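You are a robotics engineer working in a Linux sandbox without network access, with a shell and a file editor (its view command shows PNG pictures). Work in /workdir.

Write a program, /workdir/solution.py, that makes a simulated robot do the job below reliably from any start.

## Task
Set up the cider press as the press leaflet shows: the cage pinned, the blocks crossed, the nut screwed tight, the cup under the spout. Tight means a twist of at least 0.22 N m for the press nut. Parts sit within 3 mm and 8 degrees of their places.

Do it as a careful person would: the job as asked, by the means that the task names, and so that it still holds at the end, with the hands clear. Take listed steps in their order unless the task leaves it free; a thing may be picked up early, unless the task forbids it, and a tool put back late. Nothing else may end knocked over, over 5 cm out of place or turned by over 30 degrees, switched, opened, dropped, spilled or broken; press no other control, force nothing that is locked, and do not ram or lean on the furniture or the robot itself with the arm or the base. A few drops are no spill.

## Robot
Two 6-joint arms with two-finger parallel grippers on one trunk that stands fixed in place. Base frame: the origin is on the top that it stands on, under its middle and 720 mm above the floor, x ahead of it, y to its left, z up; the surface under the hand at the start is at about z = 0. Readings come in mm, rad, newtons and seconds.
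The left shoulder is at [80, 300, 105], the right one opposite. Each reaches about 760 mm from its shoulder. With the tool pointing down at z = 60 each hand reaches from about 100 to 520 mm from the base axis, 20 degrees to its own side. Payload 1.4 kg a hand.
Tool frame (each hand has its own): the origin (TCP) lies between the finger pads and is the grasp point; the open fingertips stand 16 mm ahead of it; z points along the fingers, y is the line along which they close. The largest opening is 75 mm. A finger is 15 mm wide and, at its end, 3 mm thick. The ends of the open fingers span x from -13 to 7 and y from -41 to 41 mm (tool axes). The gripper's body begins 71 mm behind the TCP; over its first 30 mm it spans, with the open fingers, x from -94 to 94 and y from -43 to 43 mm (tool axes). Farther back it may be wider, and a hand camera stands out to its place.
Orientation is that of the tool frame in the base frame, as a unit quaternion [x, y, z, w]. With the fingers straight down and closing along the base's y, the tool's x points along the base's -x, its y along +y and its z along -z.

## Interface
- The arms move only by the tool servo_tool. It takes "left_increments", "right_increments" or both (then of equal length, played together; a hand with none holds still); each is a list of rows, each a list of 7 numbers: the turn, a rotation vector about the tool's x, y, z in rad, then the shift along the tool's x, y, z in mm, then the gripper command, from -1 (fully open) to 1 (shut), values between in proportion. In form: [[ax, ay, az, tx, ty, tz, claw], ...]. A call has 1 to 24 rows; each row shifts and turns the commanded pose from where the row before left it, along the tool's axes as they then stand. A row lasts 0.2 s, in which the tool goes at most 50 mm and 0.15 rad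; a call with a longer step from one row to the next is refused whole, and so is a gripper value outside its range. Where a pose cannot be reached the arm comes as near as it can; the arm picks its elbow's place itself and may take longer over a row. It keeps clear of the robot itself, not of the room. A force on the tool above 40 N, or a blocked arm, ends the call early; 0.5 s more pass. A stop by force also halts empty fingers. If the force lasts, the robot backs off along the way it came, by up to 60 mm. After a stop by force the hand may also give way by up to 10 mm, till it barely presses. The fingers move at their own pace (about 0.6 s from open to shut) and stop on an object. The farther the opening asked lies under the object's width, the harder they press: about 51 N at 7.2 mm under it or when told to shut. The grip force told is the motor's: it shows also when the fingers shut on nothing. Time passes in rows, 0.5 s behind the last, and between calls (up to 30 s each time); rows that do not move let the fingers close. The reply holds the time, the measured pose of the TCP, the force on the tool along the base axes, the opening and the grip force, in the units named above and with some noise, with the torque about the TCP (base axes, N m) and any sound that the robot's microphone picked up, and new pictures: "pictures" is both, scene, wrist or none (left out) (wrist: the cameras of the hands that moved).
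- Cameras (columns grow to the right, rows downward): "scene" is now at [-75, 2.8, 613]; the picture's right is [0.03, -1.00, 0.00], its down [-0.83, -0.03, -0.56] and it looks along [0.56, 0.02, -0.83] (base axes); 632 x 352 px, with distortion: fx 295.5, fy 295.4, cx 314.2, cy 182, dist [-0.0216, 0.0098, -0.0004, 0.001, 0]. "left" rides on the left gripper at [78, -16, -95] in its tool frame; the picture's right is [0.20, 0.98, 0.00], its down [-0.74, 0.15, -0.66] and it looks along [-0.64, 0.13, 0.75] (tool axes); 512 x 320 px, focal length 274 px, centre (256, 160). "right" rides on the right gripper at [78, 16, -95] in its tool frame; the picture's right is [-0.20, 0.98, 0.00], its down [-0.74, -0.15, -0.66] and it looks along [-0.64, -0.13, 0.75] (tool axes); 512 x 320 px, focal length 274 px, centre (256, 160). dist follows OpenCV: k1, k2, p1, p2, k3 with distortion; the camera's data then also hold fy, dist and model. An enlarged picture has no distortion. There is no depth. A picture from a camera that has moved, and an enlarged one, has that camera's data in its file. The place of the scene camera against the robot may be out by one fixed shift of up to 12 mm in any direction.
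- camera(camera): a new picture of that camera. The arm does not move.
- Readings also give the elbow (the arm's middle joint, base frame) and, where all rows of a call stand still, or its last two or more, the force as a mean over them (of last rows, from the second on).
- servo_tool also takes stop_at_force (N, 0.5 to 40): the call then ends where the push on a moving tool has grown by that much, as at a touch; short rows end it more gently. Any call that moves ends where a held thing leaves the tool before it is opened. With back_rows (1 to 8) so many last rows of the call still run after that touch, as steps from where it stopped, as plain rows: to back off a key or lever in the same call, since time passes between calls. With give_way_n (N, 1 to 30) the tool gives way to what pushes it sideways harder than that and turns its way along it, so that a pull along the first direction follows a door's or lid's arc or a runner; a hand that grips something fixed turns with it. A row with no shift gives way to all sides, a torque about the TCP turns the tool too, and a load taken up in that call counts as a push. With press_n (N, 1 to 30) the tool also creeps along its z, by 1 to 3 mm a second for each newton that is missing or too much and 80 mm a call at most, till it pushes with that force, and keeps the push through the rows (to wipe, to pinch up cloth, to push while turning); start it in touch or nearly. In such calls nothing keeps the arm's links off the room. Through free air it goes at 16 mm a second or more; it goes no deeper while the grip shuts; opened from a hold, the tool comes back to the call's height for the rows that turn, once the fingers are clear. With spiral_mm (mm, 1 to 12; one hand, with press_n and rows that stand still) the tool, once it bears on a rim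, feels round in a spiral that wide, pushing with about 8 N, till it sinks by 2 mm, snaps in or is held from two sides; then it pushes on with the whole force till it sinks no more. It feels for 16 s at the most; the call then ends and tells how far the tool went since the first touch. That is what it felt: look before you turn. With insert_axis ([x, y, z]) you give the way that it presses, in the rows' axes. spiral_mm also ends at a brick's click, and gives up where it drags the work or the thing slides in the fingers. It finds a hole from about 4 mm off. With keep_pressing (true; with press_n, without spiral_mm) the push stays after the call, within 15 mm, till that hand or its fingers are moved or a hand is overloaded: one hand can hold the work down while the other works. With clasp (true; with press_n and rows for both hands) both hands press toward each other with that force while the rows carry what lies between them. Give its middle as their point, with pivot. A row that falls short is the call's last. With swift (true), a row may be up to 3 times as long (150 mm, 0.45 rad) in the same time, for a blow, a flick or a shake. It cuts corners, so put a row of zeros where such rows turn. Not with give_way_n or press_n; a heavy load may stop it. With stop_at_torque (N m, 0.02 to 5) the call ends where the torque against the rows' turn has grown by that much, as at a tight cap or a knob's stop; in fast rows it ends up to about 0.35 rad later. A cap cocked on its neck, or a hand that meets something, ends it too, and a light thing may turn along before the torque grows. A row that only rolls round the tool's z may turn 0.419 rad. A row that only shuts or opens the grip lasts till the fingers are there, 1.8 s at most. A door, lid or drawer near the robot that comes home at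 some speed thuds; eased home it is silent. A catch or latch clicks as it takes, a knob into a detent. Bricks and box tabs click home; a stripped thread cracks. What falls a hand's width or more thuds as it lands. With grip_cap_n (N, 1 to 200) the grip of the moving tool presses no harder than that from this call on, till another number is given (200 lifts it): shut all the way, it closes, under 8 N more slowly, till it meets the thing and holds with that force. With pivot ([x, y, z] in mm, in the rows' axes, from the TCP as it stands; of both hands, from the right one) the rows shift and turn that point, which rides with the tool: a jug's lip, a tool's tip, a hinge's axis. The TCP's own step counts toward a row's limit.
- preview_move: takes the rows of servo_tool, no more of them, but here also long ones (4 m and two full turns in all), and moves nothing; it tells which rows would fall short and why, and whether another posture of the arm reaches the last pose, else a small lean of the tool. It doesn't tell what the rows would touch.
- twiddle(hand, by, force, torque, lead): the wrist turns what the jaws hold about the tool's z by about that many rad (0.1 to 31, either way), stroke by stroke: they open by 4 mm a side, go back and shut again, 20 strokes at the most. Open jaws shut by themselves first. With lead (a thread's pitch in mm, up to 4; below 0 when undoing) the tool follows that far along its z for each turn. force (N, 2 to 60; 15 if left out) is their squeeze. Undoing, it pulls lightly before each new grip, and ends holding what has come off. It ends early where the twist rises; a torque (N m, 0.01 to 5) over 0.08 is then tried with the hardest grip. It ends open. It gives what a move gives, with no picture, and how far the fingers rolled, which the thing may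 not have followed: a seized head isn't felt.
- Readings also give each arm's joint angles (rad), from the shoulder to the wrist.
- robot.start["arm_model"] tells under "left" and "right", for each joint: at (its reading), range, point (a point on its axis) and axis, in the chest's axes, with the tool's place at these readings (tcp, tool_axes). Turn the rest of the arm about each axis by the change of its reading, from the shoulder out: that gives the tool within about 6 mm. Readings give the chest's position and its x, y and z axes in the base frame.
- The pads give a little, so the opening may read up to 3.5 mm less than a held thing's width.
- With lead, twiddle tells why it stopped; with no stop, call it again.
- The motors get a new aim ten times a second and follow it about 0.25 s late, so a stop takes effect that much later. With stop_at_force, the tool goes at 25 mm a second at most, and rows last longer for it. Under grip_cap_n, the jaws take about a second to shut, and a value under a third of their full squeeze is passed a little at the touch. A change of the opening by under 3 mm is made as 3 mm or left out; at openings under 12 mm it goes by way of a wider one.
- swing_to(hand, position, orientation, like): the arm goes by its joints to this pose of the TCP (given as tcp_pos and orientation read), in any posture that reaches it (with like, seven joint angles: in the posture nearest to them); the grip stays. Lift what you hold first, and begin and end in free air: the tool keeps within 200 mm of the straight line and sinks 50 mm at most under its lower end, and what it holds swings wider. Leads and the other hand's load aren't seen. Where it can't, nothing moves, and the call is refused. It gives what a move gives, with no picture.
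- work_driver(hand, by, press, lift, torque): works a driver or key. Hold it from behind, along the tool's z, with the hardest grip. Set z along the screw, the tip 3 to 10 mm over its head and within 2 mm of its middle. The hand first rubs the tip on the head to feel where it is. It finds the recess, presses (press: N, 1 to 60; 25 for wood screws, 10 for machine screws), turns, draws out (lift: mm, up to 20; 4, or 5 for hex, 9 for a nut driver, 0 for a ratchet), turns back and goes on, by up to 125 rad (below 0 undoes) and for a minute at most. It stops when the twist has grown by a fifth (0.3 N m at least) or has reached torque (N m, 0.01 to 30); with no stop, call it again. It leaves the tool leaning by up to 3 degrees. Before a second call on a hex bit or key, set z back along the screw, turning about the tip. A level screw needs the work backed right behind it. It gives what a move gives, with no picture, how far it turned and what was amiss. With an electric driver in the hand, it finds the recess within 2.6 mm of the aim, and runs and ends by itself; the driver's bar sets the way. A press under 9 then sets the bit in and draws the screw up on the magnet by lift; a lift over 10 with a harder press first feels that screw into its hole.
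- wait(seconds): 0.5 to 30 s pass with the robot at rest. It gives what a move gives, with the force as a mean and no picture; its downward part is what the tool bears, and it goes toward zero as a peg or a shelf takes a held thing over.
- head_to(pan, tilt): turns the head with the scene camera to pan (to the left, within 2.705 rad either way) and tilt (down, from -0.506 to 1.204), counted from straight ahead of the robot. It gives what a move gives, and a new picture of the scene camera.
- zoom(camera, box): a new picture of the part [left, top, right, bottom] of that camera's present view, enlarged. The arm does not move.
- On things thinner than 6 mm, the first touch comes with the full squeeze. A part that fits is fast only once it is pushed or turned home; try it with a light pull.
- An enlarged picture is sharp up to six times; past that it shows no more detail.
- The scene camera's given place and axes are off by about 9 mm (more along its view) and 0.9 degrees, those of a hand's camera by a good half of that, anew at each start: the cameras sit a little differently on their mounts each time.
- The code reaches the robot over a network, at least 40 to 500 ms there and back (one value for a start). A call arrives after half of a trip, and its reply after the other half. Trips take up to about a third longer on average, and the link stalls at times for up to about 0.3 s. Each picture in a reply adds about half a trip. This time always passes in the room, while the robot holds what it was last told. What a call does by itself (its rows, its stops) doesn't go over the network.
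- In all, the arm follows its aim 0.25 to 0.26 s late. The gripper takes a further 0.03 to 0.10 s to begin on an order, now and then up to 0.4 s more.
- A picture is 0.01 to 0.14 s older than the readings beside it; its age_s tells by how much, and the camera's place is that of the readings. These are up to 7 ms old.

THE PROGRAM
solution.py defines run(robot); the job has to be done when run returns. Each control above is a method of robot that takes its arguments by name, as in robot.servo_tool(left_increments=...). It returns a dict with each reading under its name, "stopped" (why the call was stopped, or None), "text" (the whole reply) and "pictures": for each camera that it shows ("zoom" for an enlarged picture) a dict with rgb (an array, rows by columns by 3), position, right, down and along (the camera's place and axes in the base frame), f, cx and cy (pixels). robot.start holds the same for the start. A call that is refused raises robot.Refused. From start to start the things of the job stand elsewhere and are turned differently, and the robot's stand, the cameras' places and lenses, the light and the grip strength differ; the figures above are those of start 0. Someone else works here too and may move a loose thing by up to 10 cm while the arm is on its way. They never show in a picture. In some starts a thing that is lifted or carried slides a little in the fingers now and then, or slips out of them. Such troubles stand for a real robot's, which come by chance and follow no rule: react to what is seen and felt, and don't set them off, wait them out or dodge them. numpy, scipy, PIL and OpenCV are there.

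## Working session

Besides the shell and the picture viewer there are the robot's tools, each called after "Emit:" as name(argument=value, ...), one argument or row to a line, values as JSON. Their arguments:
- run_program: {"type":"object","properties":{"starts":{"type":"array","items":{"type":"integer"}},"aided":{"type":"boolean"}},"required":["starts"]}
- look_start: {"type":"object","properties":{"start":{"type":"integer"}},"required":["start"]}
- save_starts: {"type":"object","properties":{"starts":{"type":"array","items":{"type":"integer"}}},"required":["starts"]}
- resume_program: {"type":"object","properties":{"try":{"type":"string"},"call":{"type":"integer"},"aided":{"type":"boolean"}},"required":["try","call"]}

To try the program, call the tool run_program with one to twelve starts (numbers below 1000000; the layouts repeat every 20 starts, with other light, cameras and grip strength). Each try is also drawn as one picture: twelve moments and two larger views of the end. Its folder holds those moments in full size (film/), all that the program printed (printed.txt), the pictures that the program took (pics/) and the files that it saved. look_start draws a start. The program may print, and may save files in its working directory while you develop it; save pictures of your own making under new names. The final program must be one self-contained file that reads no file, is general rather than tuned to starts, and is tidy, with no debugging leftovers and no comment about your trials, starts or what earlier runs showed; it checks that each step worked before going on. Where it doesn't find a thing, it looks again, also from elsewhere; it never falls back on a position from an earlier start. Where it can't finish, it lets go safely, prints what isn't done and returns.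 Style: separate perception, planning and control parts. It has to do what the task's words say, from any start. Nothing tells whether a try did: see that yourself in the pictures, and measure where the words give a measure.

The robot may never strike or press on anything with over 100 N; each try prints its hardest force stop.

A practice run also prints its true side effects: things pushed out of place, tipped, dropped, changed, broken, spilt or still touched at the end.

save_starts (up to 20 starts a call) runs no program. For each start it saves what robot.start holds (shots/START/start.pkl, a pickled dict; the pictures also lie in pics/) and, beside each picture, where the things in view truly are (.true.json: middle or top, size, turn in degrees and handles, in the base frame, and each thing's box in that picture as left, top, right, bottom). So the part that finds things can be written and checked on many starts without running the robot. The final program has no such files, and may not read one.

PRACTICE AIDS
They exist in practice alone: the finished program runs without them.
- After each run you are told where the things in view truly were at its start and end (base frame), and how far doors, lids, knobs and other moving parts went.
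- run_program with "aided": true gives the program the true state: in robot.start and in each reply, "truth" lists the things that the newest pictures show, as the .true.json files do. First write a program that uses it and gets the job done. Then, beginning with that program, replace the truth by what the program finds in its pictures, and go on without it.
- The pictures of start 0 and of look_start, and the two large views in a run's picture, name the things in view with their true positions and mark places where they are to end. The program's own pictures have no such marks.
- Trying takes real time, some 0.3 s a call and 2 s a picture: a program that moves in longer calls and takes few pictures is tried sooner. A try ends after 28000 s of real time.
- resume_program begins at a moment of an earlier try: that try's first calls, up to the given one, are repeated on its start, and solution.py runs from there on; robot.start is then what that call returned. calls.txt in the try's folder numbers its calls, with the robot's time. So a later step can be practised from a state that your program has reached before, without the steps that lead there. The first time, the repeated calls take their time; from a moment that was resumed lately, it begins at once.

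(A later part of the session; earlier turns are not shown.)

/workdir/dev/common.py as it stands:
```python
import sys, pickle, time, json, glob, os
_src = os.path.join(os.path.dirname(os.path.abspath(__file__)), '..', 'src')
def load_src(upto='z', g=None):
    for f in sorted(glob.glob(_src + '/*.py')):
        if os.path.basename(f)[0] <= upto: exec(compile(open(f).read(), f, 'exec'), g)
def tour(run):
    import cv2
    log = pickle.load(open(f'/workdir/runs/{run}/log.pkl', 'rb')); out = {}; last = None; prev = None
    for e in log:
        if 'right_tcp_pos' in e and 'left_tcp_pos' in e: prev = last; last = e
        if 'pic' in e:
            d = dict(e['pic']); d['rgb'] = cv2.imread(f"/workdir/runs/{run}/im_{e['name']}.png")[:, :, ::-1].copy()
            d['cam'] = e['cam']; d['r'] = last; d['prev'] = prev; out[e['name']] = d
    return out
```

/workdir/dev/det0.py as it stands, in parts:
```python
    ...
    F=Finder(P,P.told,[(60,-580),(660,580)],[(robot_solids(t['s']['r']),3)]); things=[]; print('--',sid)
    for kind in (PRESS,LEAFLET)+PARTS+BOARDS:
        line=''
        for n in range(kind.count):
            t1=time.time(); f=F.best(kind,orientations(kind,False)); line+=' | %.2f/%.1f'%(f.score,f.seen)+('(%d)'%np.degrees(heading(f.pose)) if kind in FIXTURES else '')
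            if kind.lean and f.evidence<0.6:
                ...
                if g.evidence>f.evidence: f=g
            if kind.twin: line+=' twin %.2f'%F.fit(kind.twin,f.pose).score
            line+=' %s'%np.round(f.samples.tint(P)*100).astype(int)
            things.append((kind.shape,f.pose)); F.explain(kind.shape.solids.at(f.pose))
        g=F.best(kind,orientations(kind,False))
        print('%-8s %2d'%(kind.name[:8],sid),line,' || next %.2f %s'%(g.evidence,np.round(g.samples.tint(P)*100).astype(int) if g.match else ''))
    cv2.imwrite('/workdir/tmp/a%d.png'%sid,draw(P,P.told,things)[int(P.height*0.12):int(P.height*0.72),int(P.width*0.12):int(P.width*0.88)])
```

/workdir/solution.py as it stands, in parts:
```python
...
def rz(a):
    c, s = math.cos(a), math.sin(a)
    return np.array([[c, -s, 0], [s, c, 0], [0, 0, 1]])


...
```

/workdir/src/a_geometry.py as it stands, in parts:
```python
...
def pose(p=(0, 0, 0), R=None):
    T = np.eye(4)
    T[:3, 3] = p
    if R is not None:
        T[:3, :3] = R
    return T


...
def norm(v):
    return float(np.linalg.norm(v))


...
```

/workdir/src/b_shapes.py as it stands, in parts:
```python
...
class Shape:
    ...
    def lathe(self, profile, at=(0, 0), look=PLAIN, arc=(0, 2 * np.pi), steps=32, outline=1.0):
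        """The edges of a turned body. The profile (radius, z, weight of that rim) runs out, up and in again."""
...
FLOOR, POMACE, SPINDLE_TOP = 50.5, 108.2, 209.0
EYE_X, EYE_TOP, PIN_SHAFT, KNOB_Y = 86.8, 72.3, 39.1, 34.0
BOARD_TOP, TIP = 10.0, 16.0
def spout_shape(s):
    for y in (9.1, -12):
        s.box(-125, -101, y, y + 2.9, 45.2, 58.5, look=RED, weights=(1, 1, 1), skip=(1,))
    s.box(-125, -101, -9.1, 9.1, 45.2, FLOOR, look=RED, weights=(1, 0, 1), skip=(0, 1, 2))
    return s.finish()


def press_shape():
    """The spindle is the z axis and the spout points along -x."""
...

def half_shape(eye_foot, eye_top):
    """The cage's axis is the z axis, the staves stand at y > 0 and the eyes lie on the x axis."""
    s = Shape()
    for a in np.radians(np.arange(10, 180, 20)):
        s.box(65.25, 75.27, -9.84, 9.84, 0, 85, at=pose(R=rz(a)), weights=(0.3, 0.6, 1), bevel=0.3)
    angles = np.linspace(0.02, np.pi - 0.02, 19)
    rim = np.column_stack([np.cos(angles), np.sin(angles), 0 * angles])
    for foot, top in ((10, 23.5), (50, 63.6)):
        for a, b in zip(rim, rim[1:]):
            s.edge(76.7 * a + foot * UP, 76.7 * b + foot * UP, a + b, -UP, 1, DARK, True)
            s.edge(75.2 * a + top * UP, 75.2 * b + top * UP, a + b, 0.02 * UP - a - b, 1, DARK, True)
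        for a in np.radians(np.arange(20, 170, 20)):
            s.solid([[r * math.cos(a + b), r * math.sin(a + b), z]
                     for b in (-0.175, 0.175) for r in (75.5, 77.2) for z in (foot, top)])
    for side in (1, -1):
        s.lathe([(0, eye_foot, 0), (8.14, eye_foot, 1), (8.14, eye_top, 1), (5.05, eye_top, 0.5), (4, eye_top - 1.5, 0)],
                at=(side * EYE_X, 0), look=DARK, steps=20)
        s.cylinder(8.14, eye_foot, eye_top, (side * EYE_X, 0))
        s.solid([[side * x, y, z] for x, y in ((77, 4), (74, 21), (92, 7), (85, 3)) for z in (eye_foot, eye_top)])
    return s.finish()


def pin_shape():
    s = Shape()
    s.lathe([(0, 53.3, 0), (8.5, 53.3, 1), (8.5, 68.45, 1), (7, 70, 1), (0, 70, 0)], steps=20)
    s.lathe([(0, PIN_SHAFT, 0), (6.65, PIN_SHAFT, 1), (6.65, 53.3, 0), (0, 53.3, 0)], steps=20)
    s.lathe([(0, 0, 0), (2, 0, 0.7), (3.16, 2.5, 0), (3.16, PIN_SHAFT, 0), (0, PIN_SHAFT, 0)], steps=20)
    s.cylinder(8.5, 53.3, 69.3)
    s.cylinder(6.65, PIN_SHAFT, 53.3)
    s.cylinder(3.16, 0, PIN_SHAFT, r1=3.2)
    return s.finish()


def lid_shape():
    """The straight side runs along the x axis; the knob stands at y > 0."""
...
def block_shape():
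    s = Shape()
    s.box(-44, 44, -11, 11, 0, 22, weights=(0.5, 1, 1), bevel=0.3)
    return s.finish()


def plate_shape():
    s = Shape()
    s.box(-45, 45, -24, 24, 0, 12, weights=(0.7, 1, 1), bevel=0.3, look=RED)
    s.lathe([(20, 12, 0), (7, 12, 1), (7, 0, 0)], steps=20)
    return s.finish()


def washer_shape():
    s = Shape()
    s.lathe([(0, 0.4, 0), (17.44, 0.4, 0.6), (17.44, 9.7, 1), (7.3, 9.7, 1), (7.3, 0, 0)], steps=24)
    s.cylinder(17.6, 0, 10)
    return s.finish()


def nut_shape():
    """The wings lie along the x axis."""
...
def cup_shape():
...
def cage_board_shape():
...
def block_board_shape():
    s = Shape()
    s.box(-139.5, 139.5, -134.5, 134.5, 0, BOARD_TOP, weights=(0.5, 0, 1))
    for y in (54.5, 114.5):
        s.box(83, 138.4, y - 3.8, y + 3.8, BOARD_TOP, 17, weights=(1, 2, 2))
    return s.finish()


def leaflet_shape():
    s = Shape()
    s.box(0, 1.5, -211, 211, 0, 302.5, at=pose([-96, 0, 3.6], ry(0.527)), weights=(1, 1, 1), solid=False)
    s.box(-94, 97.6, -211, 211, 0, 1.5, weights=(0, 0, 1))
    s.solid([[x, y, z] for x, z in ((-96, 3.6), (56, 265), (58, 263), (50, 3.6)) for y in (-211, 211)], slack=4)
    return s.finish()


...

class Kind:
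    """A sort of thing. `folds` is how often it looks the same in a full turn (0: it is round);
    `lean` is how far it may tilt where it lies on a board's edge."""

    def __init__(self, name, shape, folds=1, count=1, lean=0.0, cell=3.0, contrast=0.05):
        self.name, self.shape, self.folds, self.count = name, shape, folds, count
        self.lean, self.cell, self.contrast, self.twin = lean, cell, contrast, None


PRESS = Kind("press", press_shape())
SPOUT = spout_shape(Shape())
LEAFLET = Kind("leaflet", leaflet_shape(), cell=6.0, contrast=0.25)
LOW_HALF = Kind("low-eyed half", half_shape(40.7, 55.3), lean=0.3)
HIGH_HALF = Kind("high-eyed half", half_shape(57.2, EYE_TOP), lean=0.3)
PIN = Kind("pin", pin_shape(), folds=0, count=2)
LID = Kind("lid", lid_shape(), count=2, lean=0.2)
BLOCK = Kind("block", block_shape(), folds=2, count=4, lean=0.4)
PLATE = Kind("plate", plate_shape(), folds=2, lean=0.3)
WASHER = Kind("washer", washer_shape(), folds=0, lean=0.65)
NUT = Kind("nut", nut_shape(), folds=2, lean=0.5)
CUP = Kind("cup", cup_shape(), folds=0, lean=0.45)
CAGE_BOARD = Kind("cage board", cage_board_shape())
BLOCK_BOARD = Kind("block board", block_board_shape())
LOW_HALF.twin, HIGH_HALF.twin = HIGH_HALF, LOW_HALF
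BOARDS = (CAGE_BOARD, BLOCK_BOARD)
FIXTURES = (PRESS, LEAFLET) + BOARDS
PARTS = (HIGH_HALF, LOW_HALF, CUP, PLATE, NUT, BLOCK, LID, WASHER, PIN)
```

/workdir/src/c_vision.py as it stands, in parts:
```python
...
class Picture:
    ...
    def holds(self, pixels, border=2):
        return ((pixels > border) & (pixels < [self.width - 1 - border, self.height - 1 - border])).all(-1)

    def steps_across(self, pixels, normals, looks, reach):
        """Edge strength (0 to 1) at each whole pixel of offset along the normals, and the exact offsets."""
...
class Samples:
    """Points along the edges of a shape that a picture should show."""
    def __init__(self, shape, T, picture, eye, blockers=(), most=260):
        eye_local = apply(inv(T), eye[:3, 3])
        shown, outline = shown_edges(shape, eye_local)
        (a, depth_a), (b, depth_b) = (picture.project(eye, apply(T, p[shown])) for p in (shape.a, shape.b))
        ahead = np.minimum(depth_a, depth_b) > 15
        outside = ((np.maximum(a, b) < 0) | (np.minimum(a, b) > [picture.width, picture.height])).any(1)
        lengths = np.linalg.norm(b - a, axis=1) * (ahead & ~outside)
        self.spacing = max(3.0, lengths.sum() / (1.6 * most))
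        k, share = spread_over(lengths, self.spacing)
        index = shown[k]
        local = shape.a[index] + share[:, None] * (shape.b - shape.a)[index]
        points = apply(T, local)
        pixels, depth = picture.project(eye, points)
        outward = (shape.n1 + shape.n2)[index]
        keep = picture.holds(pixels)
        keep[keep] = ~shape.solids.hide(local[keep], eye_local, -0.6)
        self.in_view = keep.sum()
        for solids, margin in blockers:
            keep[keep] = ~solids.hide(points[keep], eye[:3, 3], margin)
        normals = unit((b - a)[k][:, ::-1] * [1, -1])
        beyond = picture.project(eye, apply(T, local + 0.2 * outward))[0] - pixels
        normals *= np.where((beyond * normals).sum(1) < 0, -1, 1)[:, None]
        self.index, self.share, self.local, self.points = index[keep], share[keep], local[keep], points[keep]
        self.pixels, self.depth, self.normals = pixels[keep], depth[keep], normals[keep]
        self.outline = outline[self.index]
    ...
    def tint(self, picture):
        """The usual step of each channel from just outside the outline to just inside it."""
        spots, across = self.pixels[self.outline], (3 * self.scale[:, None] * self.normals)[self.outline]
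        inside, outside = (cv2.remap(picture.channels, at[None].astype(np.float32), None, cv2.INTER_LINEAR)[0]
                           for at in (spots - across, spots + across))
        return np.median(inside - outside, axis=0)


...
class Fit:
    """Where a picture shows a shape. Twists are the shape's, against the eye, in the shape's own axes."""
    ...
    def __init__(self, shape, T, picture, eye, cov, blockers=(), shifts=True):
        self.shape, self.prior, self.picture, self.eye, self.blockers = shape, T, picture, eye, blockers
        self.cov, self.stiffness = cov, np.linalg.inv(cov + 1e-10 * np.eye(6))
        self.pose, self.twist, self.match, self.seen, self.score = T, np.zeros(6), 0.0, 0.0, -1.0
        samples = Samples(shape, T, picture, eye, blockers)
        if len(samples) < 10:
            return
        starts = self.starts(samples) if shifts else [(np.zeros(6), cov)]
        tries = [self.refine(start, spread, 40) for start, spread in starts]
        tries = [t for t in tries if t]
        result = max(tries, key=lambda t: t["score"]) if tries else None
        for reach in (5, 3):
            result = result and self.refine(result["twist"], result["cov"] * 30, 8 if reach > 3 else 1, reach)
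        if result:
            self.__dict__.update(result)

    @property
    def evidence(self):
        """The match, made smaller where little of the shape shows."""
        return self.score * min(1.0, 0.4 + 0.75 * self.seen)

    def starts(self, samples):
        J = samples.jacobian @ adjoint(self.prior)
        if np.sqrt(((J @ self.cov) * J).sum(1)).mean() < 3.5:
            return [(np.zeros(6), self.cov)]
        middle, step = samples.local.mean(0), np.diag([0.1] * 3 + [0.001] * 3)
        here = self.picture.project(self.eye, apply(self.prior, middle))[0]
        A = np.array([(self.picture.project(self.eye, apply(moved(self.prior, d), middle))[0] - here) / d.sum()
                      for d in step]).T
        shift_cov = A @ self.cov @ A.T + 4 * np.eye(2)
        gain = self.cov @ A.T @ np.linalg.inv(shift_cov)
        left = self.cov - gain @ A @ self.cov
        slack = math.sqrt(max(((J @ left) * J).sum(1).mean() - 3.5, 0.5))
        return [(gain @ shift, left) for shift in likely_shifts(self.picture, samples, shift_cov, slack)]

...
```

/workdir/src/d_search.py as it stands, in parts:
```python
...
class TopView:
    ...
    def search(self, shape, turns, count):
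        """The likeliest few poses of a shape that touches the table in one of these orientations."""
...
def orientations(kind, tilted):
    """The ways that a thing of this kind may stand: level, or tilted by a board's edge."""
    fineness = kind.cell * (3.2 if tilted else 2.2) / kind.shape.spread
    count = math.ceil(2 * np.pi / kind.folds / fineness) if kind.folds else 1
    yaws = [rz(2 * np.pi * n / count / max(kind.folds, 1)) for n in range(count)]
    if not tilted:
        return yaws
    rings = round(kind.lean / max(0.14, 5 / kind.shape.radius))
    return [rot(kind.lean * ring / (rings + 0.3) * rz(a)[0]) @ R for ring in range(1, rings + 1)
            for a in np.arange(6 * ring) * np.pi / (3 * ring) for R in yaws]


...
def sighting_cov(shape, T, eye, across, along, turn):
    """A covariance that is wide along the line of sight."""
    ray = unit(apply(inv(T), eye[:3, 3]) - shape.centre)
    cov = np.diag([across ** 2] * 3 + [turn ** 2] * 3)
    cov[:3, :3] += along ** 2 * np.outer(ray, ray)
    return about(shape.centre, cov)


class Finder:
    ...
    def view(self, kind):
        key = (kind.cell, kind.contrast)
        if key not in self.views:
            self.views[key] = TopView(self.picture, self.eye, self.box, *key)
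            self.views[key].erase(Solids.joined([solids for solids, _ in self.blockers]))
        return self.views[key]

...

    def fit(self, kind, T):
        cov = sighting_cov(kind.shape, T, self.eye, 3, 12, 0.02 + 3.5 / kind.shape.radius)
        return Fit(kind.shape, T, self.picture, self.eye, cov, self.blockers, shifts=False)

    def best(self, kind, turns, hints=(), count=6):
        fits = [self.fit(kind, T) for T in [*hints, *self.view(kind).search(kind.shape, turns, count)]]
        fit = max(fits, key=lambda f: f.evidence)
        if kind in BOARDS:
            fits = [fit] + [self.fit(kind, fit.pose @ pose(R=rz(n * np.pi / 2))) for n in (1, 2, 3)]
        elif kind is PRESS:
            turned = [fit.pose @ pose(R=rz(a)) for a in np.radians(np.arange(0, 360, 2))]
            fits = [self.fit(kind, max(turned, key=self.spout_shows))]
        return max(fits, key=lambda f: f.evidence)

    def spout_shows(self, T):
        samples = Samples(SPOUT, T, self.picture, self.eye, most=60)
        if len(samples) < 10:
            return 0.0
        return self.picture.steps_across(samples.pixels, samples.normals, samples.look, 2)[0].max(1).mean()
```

View /workdir/tmp/m.png

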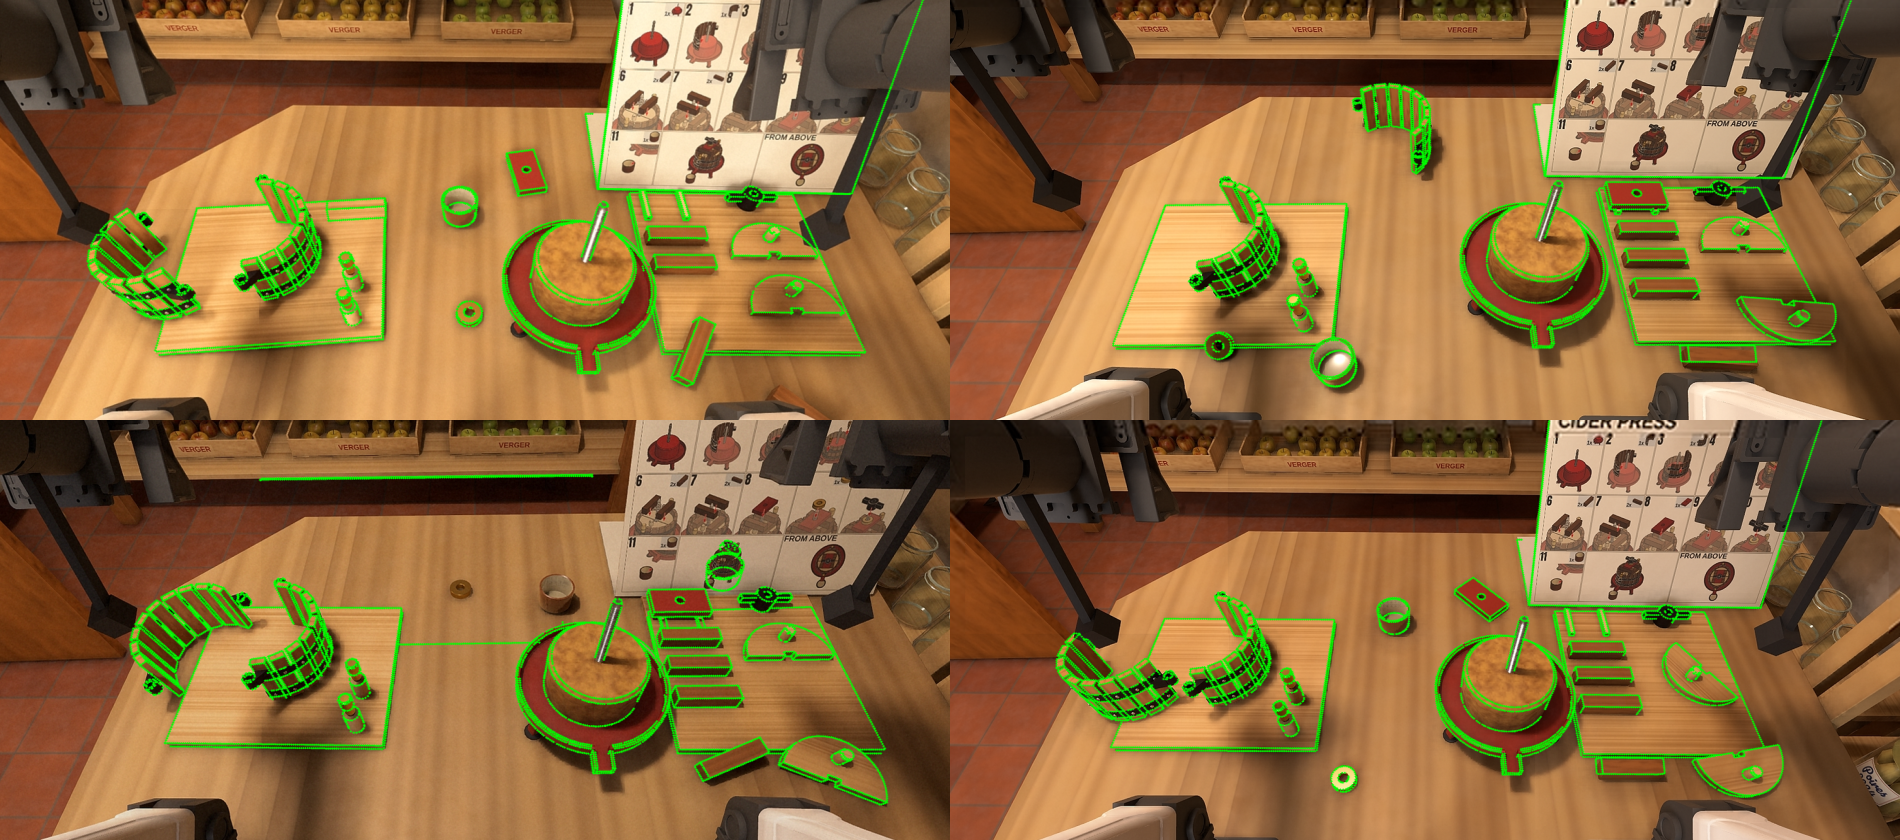

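```bash
cd /workdir; python - <<'E'
s=open('src/b_shapes.py').read()
a=s.index('    for side in (1, -1):\n        s.lathe([(0, eye_foot'); b=s.index('def pin_shape')
eyes=s[a:b]
s=s[:a]+'    return eyes_shape(s, eye_foot, eye_top)\n\n\n'+s[b:]
s=s.replace('def half_shape(','def eyes_shape(s, eye_foot, eye_top):\n'+eyes+'def half_shape(')
a=s.index('class Kind:')
s=s[:a]+'''class Kind:
    """A sort of thing.

    folds: how often it looks the same in a full turn (0: it is round); lean: how far it may tilt on a board's edge;
    mark: the edges that tell it from a look-alike; colour: a test on its brightness, redness and yellowness
    against its surroundings; cell and contrast: how coarsely it is searched for.
    """

    def __init__(self, name, shape, folds=1, count=1, lean=0.0, mark=None, colour=None, cell=3.0, contrast=0.05):
        self.name, self.shape, self.folds, self.count, self.lean = name, shape, folds, count, lean
        self.mark, self.colour, self.cell, self.contrast = mark, colour, cell, contrast


PRESS = Kind("press", press_shape(), mark=spout_shape(Shape()))
LEAFLET = Kind("leaflet", leaflet_shape(), colour=lambda b, r, y: b - r - y > 0.3, cell=6.0, contrast=0.25)
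LOW_HALF = Kind("low-eyed half", half_shape(*LOW_EYE), lean=0.3, mark=eyes_shape(Shape(), *LOW_EYE))
HIGH_HALF = Kind("high-eyed half", half_shape(*HIGH_EYE), lean=0.3, mark=eyes_shape(Shape(), *HIGH_EYE))
PIN = Kind("pin", pin_shape(), folds=0, count=2, colour=lambda b, r, y: math.hypot(r, y) > 0.15)
LID = Kind("lid", lid_shape(), count=2, lean=0.2)
BLOCK = Kind("block", block_shape(), folds=2, count=4, lean=0.4, colour=lambda b, r, y: abs(r) > 0.08)
PLATE = Kind("plate", plate_shape(), folds=2, lean=0.3, colour=lambda b, r, y: r > 0.3)
WASHER = Kind("washer", washer_shape(), folds=0, lean=0.65, colour=lambda b, r, y: math.hypot(r, y) > 0.15)
NUT = Kind("nut", nut_shape(), folds=2, lean=0.5, colour=lambda b, r, y: b < -0.25)
CUP = Kind("cup", cup_shape(), folds=0, lean=0.45)
CAGE_BOARD = Kind("cage board", cage_board_shape())
BLOCK_BOARD = Kind("block board", block_board_shape())
HALVES, BOARDS = (HIGH_HALF, LOW_HALF), (CAGE_BOARD, BLOCK_BOARD)
PARTS = HALVES + (PLATE, NUT, CUP, BLOCK, LID, WASHER, PIN)
KINDS = (PRESS, LEAFLET) + PARTS + BOARDS
'''
s=s.replace("EYE_X, EYE_TOP, PIN_SHAFT, KNOB_Y = 86.8, 72.3, 39.1, 34.0","EYE_X, LOW_EYE, HIGH_EYE, PIN_SHAFT, KNOB_Y = 86.8, (40.7, 55.3), (57.2, 72.3), 39.1, 34.0")
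open('src/b_shapes.py','w').write(s)

v=open('src/c_vision.py').read()
v=v.replace('''        """The usual step of each channel from just outside the outline to just inside it."""
        spots, across = self.pixels[self.outline], (3 * self.scale[:, None] * self.normals)[self.outline]
        inside, outside = (cv2.remap(picture.channels, at[None].astype(np.float32), None, cv2.INTER_LINEAR)[0]
                           for at in (spots - across, spots + across))
        return np.median(inside - outside, axis=0)
''','''        """The usual step of each channel from outside the outline to inside it."""
        spots, across = self.pixels[self.outline], (self.scale[:, None] * self.normals)[self.outline]
        if not len(spots):
            return np.zeros(3)
        inside, outside = (cv2.remap(picture.channels, at[None].astype(np.float32), None, cv2.INTER_LINEAR)[0]
                           for at in (spots - 3 * across, spots + 10 * across))
        return np.median(inside - outside, axis=0)
''')
a=v.index('\n    @property\n    def evidence'); b=v.index('    def starts(')
v=v[:a]+'\n'+v[b:]
v=v.replace("""        samples = Samples(shape, T, picture, eye, blockers)
        if len(samples) < 10:
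            return
""","""        self.samples = samples = Samples(shape, T, picture, eye, blockers)
        if len(samples) < 10:
            return
""")
v+='''

def mark_shows(kind, T, picture, eye, blockers):
    """How strongly the edges that tell a kind from its look-alikes show at this pose."""
    samples = Samples(kind.mark, T, picture, eye, [(kind.shape.solids.at(T), -0.8), *blockers], most=80)
    if len(samples) < 6:
        return 0.35
    strength = picture.steps_across(samples.pixels, samples.normals, samples.look, 1 + int(samples.scale.mean()))[0]
    return strength.max(1) @ samples.weight / samples.weight.sum()
'''
open('src/c_vision.py','w').write(v)
d=open('src/d_search.py').read()
d=d.replace("""    if not tilted:
        return yaws
""","""    if not tilted:
        return [R for R in yaws if kind is not LEAFLET or R[0, 0] > 0.5]
""")
d=d[:d.index('    def fit(self, kind, T):')]+'''    def fit(self, kind, T):
        """The fit near a pose, with its evidence: the match, lowered where little shows or the colour is wrong."""
        cov = sighting_cov(kind.shape, T, self.eye, 3, 12, 0.02 + 3.5 / kind.shape.radius)
        fit = Fit(kind.shape, T, self.picture, self.eye, cov, self.blockers, shifts=False)
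        fit.evidence = fit.score * min(1.0, 0.5 + 0.75 * fit.seen * min(1.0, fit.samples.framed + 0.3))
        if fit.match and kind.colour and not kind.colour(*fit.samples.tint(self.picture)):
            fit.evidence *= 0.7
        return fit

    def mark(self, kind, T):
        return mark_shows(kind, T, self.picture, self.eye, self.blockers)

    def best(self, kind, turns, hints=(), count=6):
        fits = [self.fit(kind, T) for T in [*hints, *self.view(kind).search(kind.shape, turns, count)]]
        fit = max(fits, key=lambda f: f.evidence)
        if kind in BOARDS:
            fits = [fit] + [self.fit(kind, fit.pose @ pose(R=rz(n * np.pi / 2))) for n in (1, 2, 3)]
        elif kind is PRESS:
            turned = [fit.pose @ pose(R=rz(a)) for a in np.radians(np.arange(0, 360, 2))]
            fits = [self.fit(kind, max(turned, key=lambda T: self.mark(kind, T)))]
        return max(fits, key=lambda f: f.evidence)
'''
open('src/d_search.py','w').write(d)
v=open('src/c_vision.py').read()
v=v.replace("        keep = picture.holds(pixels)\n","        keep = picture.holds(pixels)\n        self.framed = keep.sum() * self.spacing / max(whole, 1.0)\n")
v=v.replace("        lengths = np.linalg.norm(b - a, axis=1) * (ahead & ~outside)\n","        lengths = np.linalg.norm(b - a, axis=1) * ahead\n        whole, lengths = lengths.sum(), lengths * ~outside\n")
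open('src/c_vision.py','w').write(v)
t=open('dev/det0.py').read()
t=t.replace("(PRESS,LEAFLET)+PARTS+BOARDS","KINDS").replace("if kind.twin: line+=' twin %.2f'%F.fit(kind.twin,f.pose).score","if kind in HALVES: line+=' marks %.2f %.2f'%tuple(F.mark(k,f.pose) for k in HALVES)").replace("kind in FIXTURES","kind not in PARTS").replace("%(f.score,f.seen)","%(f.evidence,f.seen)")
t=t.replace("            line+=' %s'%np.round(f.samples.tint(P)*100).astype(int)\n","            if kind.colour and not kind.colour(*f.samples.tint(P)): line+=' %s'%np.round(f.samples.tint(P)*100).astype(int)\n").replace("' || next %.2f %s'%(g.evidence,np.round(g.samples.tint(P)*100).astype(int) if g.match else '')","'>%.2f'%g.evidence")
open('dev/det0.py','w').write(t)
E
(python dev/det0.py 0 1 4 6 7 8 > tmp/o1.txt &  python dev/det0.py 9 10 11 12 13 14 > tmp/o2.txt; wait); cat tmp/o1.txt tmp/o2.txt | grep -v '^--' | sort -s -k1,1 | tr -s ' ' | grep -E '^(block [0-9]|high|low|leaf|washer|press|pin)'
```

```text
block 0 | 0.74/1.0 | 0.72/1.0 | 0.69/1.0 | 0.66/1.0 >0.39
block 1 | 0.82/1.0 | 0.79/1.0 | 0.77/1.0 | 0.75/0.9 >0.39
block 4 | 0.81/1.0 | 0.79/1.0 | 0.80/1.0 | 0.76/1.0 >0.47
block 6 | 0.83/1.0 | 0.81/1.0 | 0.78/0.9 | 0.77/1.0 >0.40
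block 7 | 0.80/1.0 | 0.74/1.0 | 0.71/1.0 | 0.41/1.0 T0.41 [ 9 -1 1] >0.40
block 8 | 0.82/1.0 | 0.83/1.0 | 0.73/1.0 | 0.59/0.6 T0.67 >0.40
block 9 | 0.82/1.0 | 0.80/1.0 | 0.78/1.0 | 0.70/1.0 >0.39
block 10 | 0.85/1.0 | 0.82/1.0 | 0.81/1.0 | 0.72/1.0 >0.39
block 11 | 0.84/1.0 | 0.80/1.0 | 0.68/1.0 | 0.60/1.0 T0.71 >0.39
block 12 | 0.82/1.0 | 0.76/0.7 | 0.75/1.0 | 0.70/1.0 >0.41
block 13 | 0.84/1.0 | 0.80/1.0 | 0.76/1.0 | 0.68/1.0 >0.38
block 14 | 0.78/0.7 | 0.76/1.0 | 0.74/1.0 | 0.67/1.0 >0.39
high-eye 0 | 0.70/1.0 marks 0.86 0.62 >0.49
high-eye 1 | 0.74/1.0 marks 0.91 0.61 >0.43
high-eye 4 | 0.74/1.0 marks 0.88 0.62 >0.44
high-eye 6 | 0.71/1.0 marks 0.89 0.59 >0.65
high-eye 7 | 0.71/1.0 marks 0.87 0.61 >0.64
high-eye 8 | 0.71/1.0 marks 0.89 0.61 >0.62
high-eye 9 | 0.73/1.0 marks 0.87 0.57 >0.56
high-eye 10 | 0.73/1.0 marks 0.90 0.61 >0.69
high-eye 11 | 0.73/1.0 marks 0.88 0.50 >0.67
high-eye 12 | 0.72/1.0 marks 0.88 0.58 >0.63
high-eye 13 | 0.70/1.0 marks 0.89 0.48 >0.49
high-eye 14 | 0.74/1.0 marks 0.87 0.58 >0.51
leaflet 0 | 0.75/0.7(0) >0.34
leaflet 1 | 0.79/0.7(0) >0.34
leaflet 4 | 0.67/0.8(-1) >0.29
leaflet 6 | 0.77/0.7(0) >0.36
leaflet 7 | 0.77/0.7(-1) >0.33
leaflet 8 | 0.71/0.7(-1) >0.34
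leaflet 9 | 0.60/0.7(0) >0.32
leaflet 10 | 0.69/0.7(0) >0.33
leaflet 11 | 0.79/0.8(0) >0.32
leaflet 12 | 0.78/0.6(0) >0.32
leaflet 13 | 0.77/0.7(0) >0.31
leaflet 14 | 0.79/0.6(-1) >0.32
low-eyed 0 | 0.52/0.4 T0.56 marks 0.42 0.77 >0.27
low-eyed 1 | 0.52/0.8 T0.75 marks 0.53 0.81 >0.22
low-eyed 4 | 0.39/0.9 T0.77 marks 0.48 0.83 >0.21
low-eyed 6 | 0.73/0.9 marks 0.44 0.83 >0.19
low-eyed 7 | 0.69/0.8 marks 0.45 0.72 >0.23
low-eyed 8 | 0.70/1.0 marks 0.37 0.63 >0.19
low-eyed 9 | 0.71/0.8 marks 0.32 0.78 >0.21
low-eyed 10 | 0.72/0.9 marks 0.41 0.84 >0.21
low-eyed 11 | 0.72/0.9 marks 0.39 0.86 >0.23
low-eyed 12 | 0.65/1.0 marks 0.17 0.74 >0.25
low-eyed 13 | 0.56/0.5 T0.56 marks 0.42 0.78 >0.22
low-eyed 14 | 0.65/0.6 marks 0.36 0.79 >0.24
pin 0 | 0.62/1.0 | 0.56/1.0 >0.43
pin 1 | 0.68/1.0 | 0.64/1.0 >0.44
pin 4 | 0.67/1.0 | 0.59/1.0 >0.30
pin 6 | 0.65/1.0 | 0.58/1.0 >0.28
pin 7 | 0.61/1.0 | 0.60/1.0 >0.28
pin 8 | 0.63/1.0 | 0.63/1.0 >0.27
pin 9 | 0.68/1.0 | 0.62/1.0 >0.50
pin 10 | 0.65/1.0 | 0.59/1.0 >0.30
pin 11 | 0.61/1.0 | 0.61/1.0 >0.56
pin 12 | 0.68/1.0 | 0.65/1.0 >0.29
pin 13 | 0.68/1.0 | 0.59/1.0 >0.27
pin 14 | 0.72/1.0 | 0.61/1.0 >0.55
press 0 | 0.73/1.0(0) >0.26
press 1 | 0.74/1.0(0) >0.23
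press 4 | 0.73/1.0(0) >0.26
press 6 | 0.72/1.0(0) >0.30
press 7 | 0.69/1.0(0) >0.24
press 8 | 0.74/1.0(0) >0.28
press 9 | 0.73/1.0(0) >0.27
press 10 | 0.73/1.0(0) >0.29
press 11 | 0.73/1.0(0) >0.26
press 12 | 0.73/1.0(0) >0.26
press 13 | 0.73/1.0(0) >0.23
press 14 | 0.70/1.0(0) >0.24
washer 0 | 0.84/1.0 >0.44
washer 1 | 0.84/1.0 >0.76
washer 4 | 0.74/1.0 >0.37
washer 6 | 0.73/1.0 >0.65
washer 7 | 0.74/1.0 >0.72
washer 8 | 0.59/1.0 T0.72 >0.41
washer 9 | 0.76/1.0 >0.53
washer 10 | 0.75/1.0 >0.23
washer 11 | 0.85/1.0 >0.36
washer 12 | 0.79/1.0 >0.25
washer 13 | 0.52/1.0 T0.76 >0.34
washer 14 | 0.79/1.0 >0.26
```

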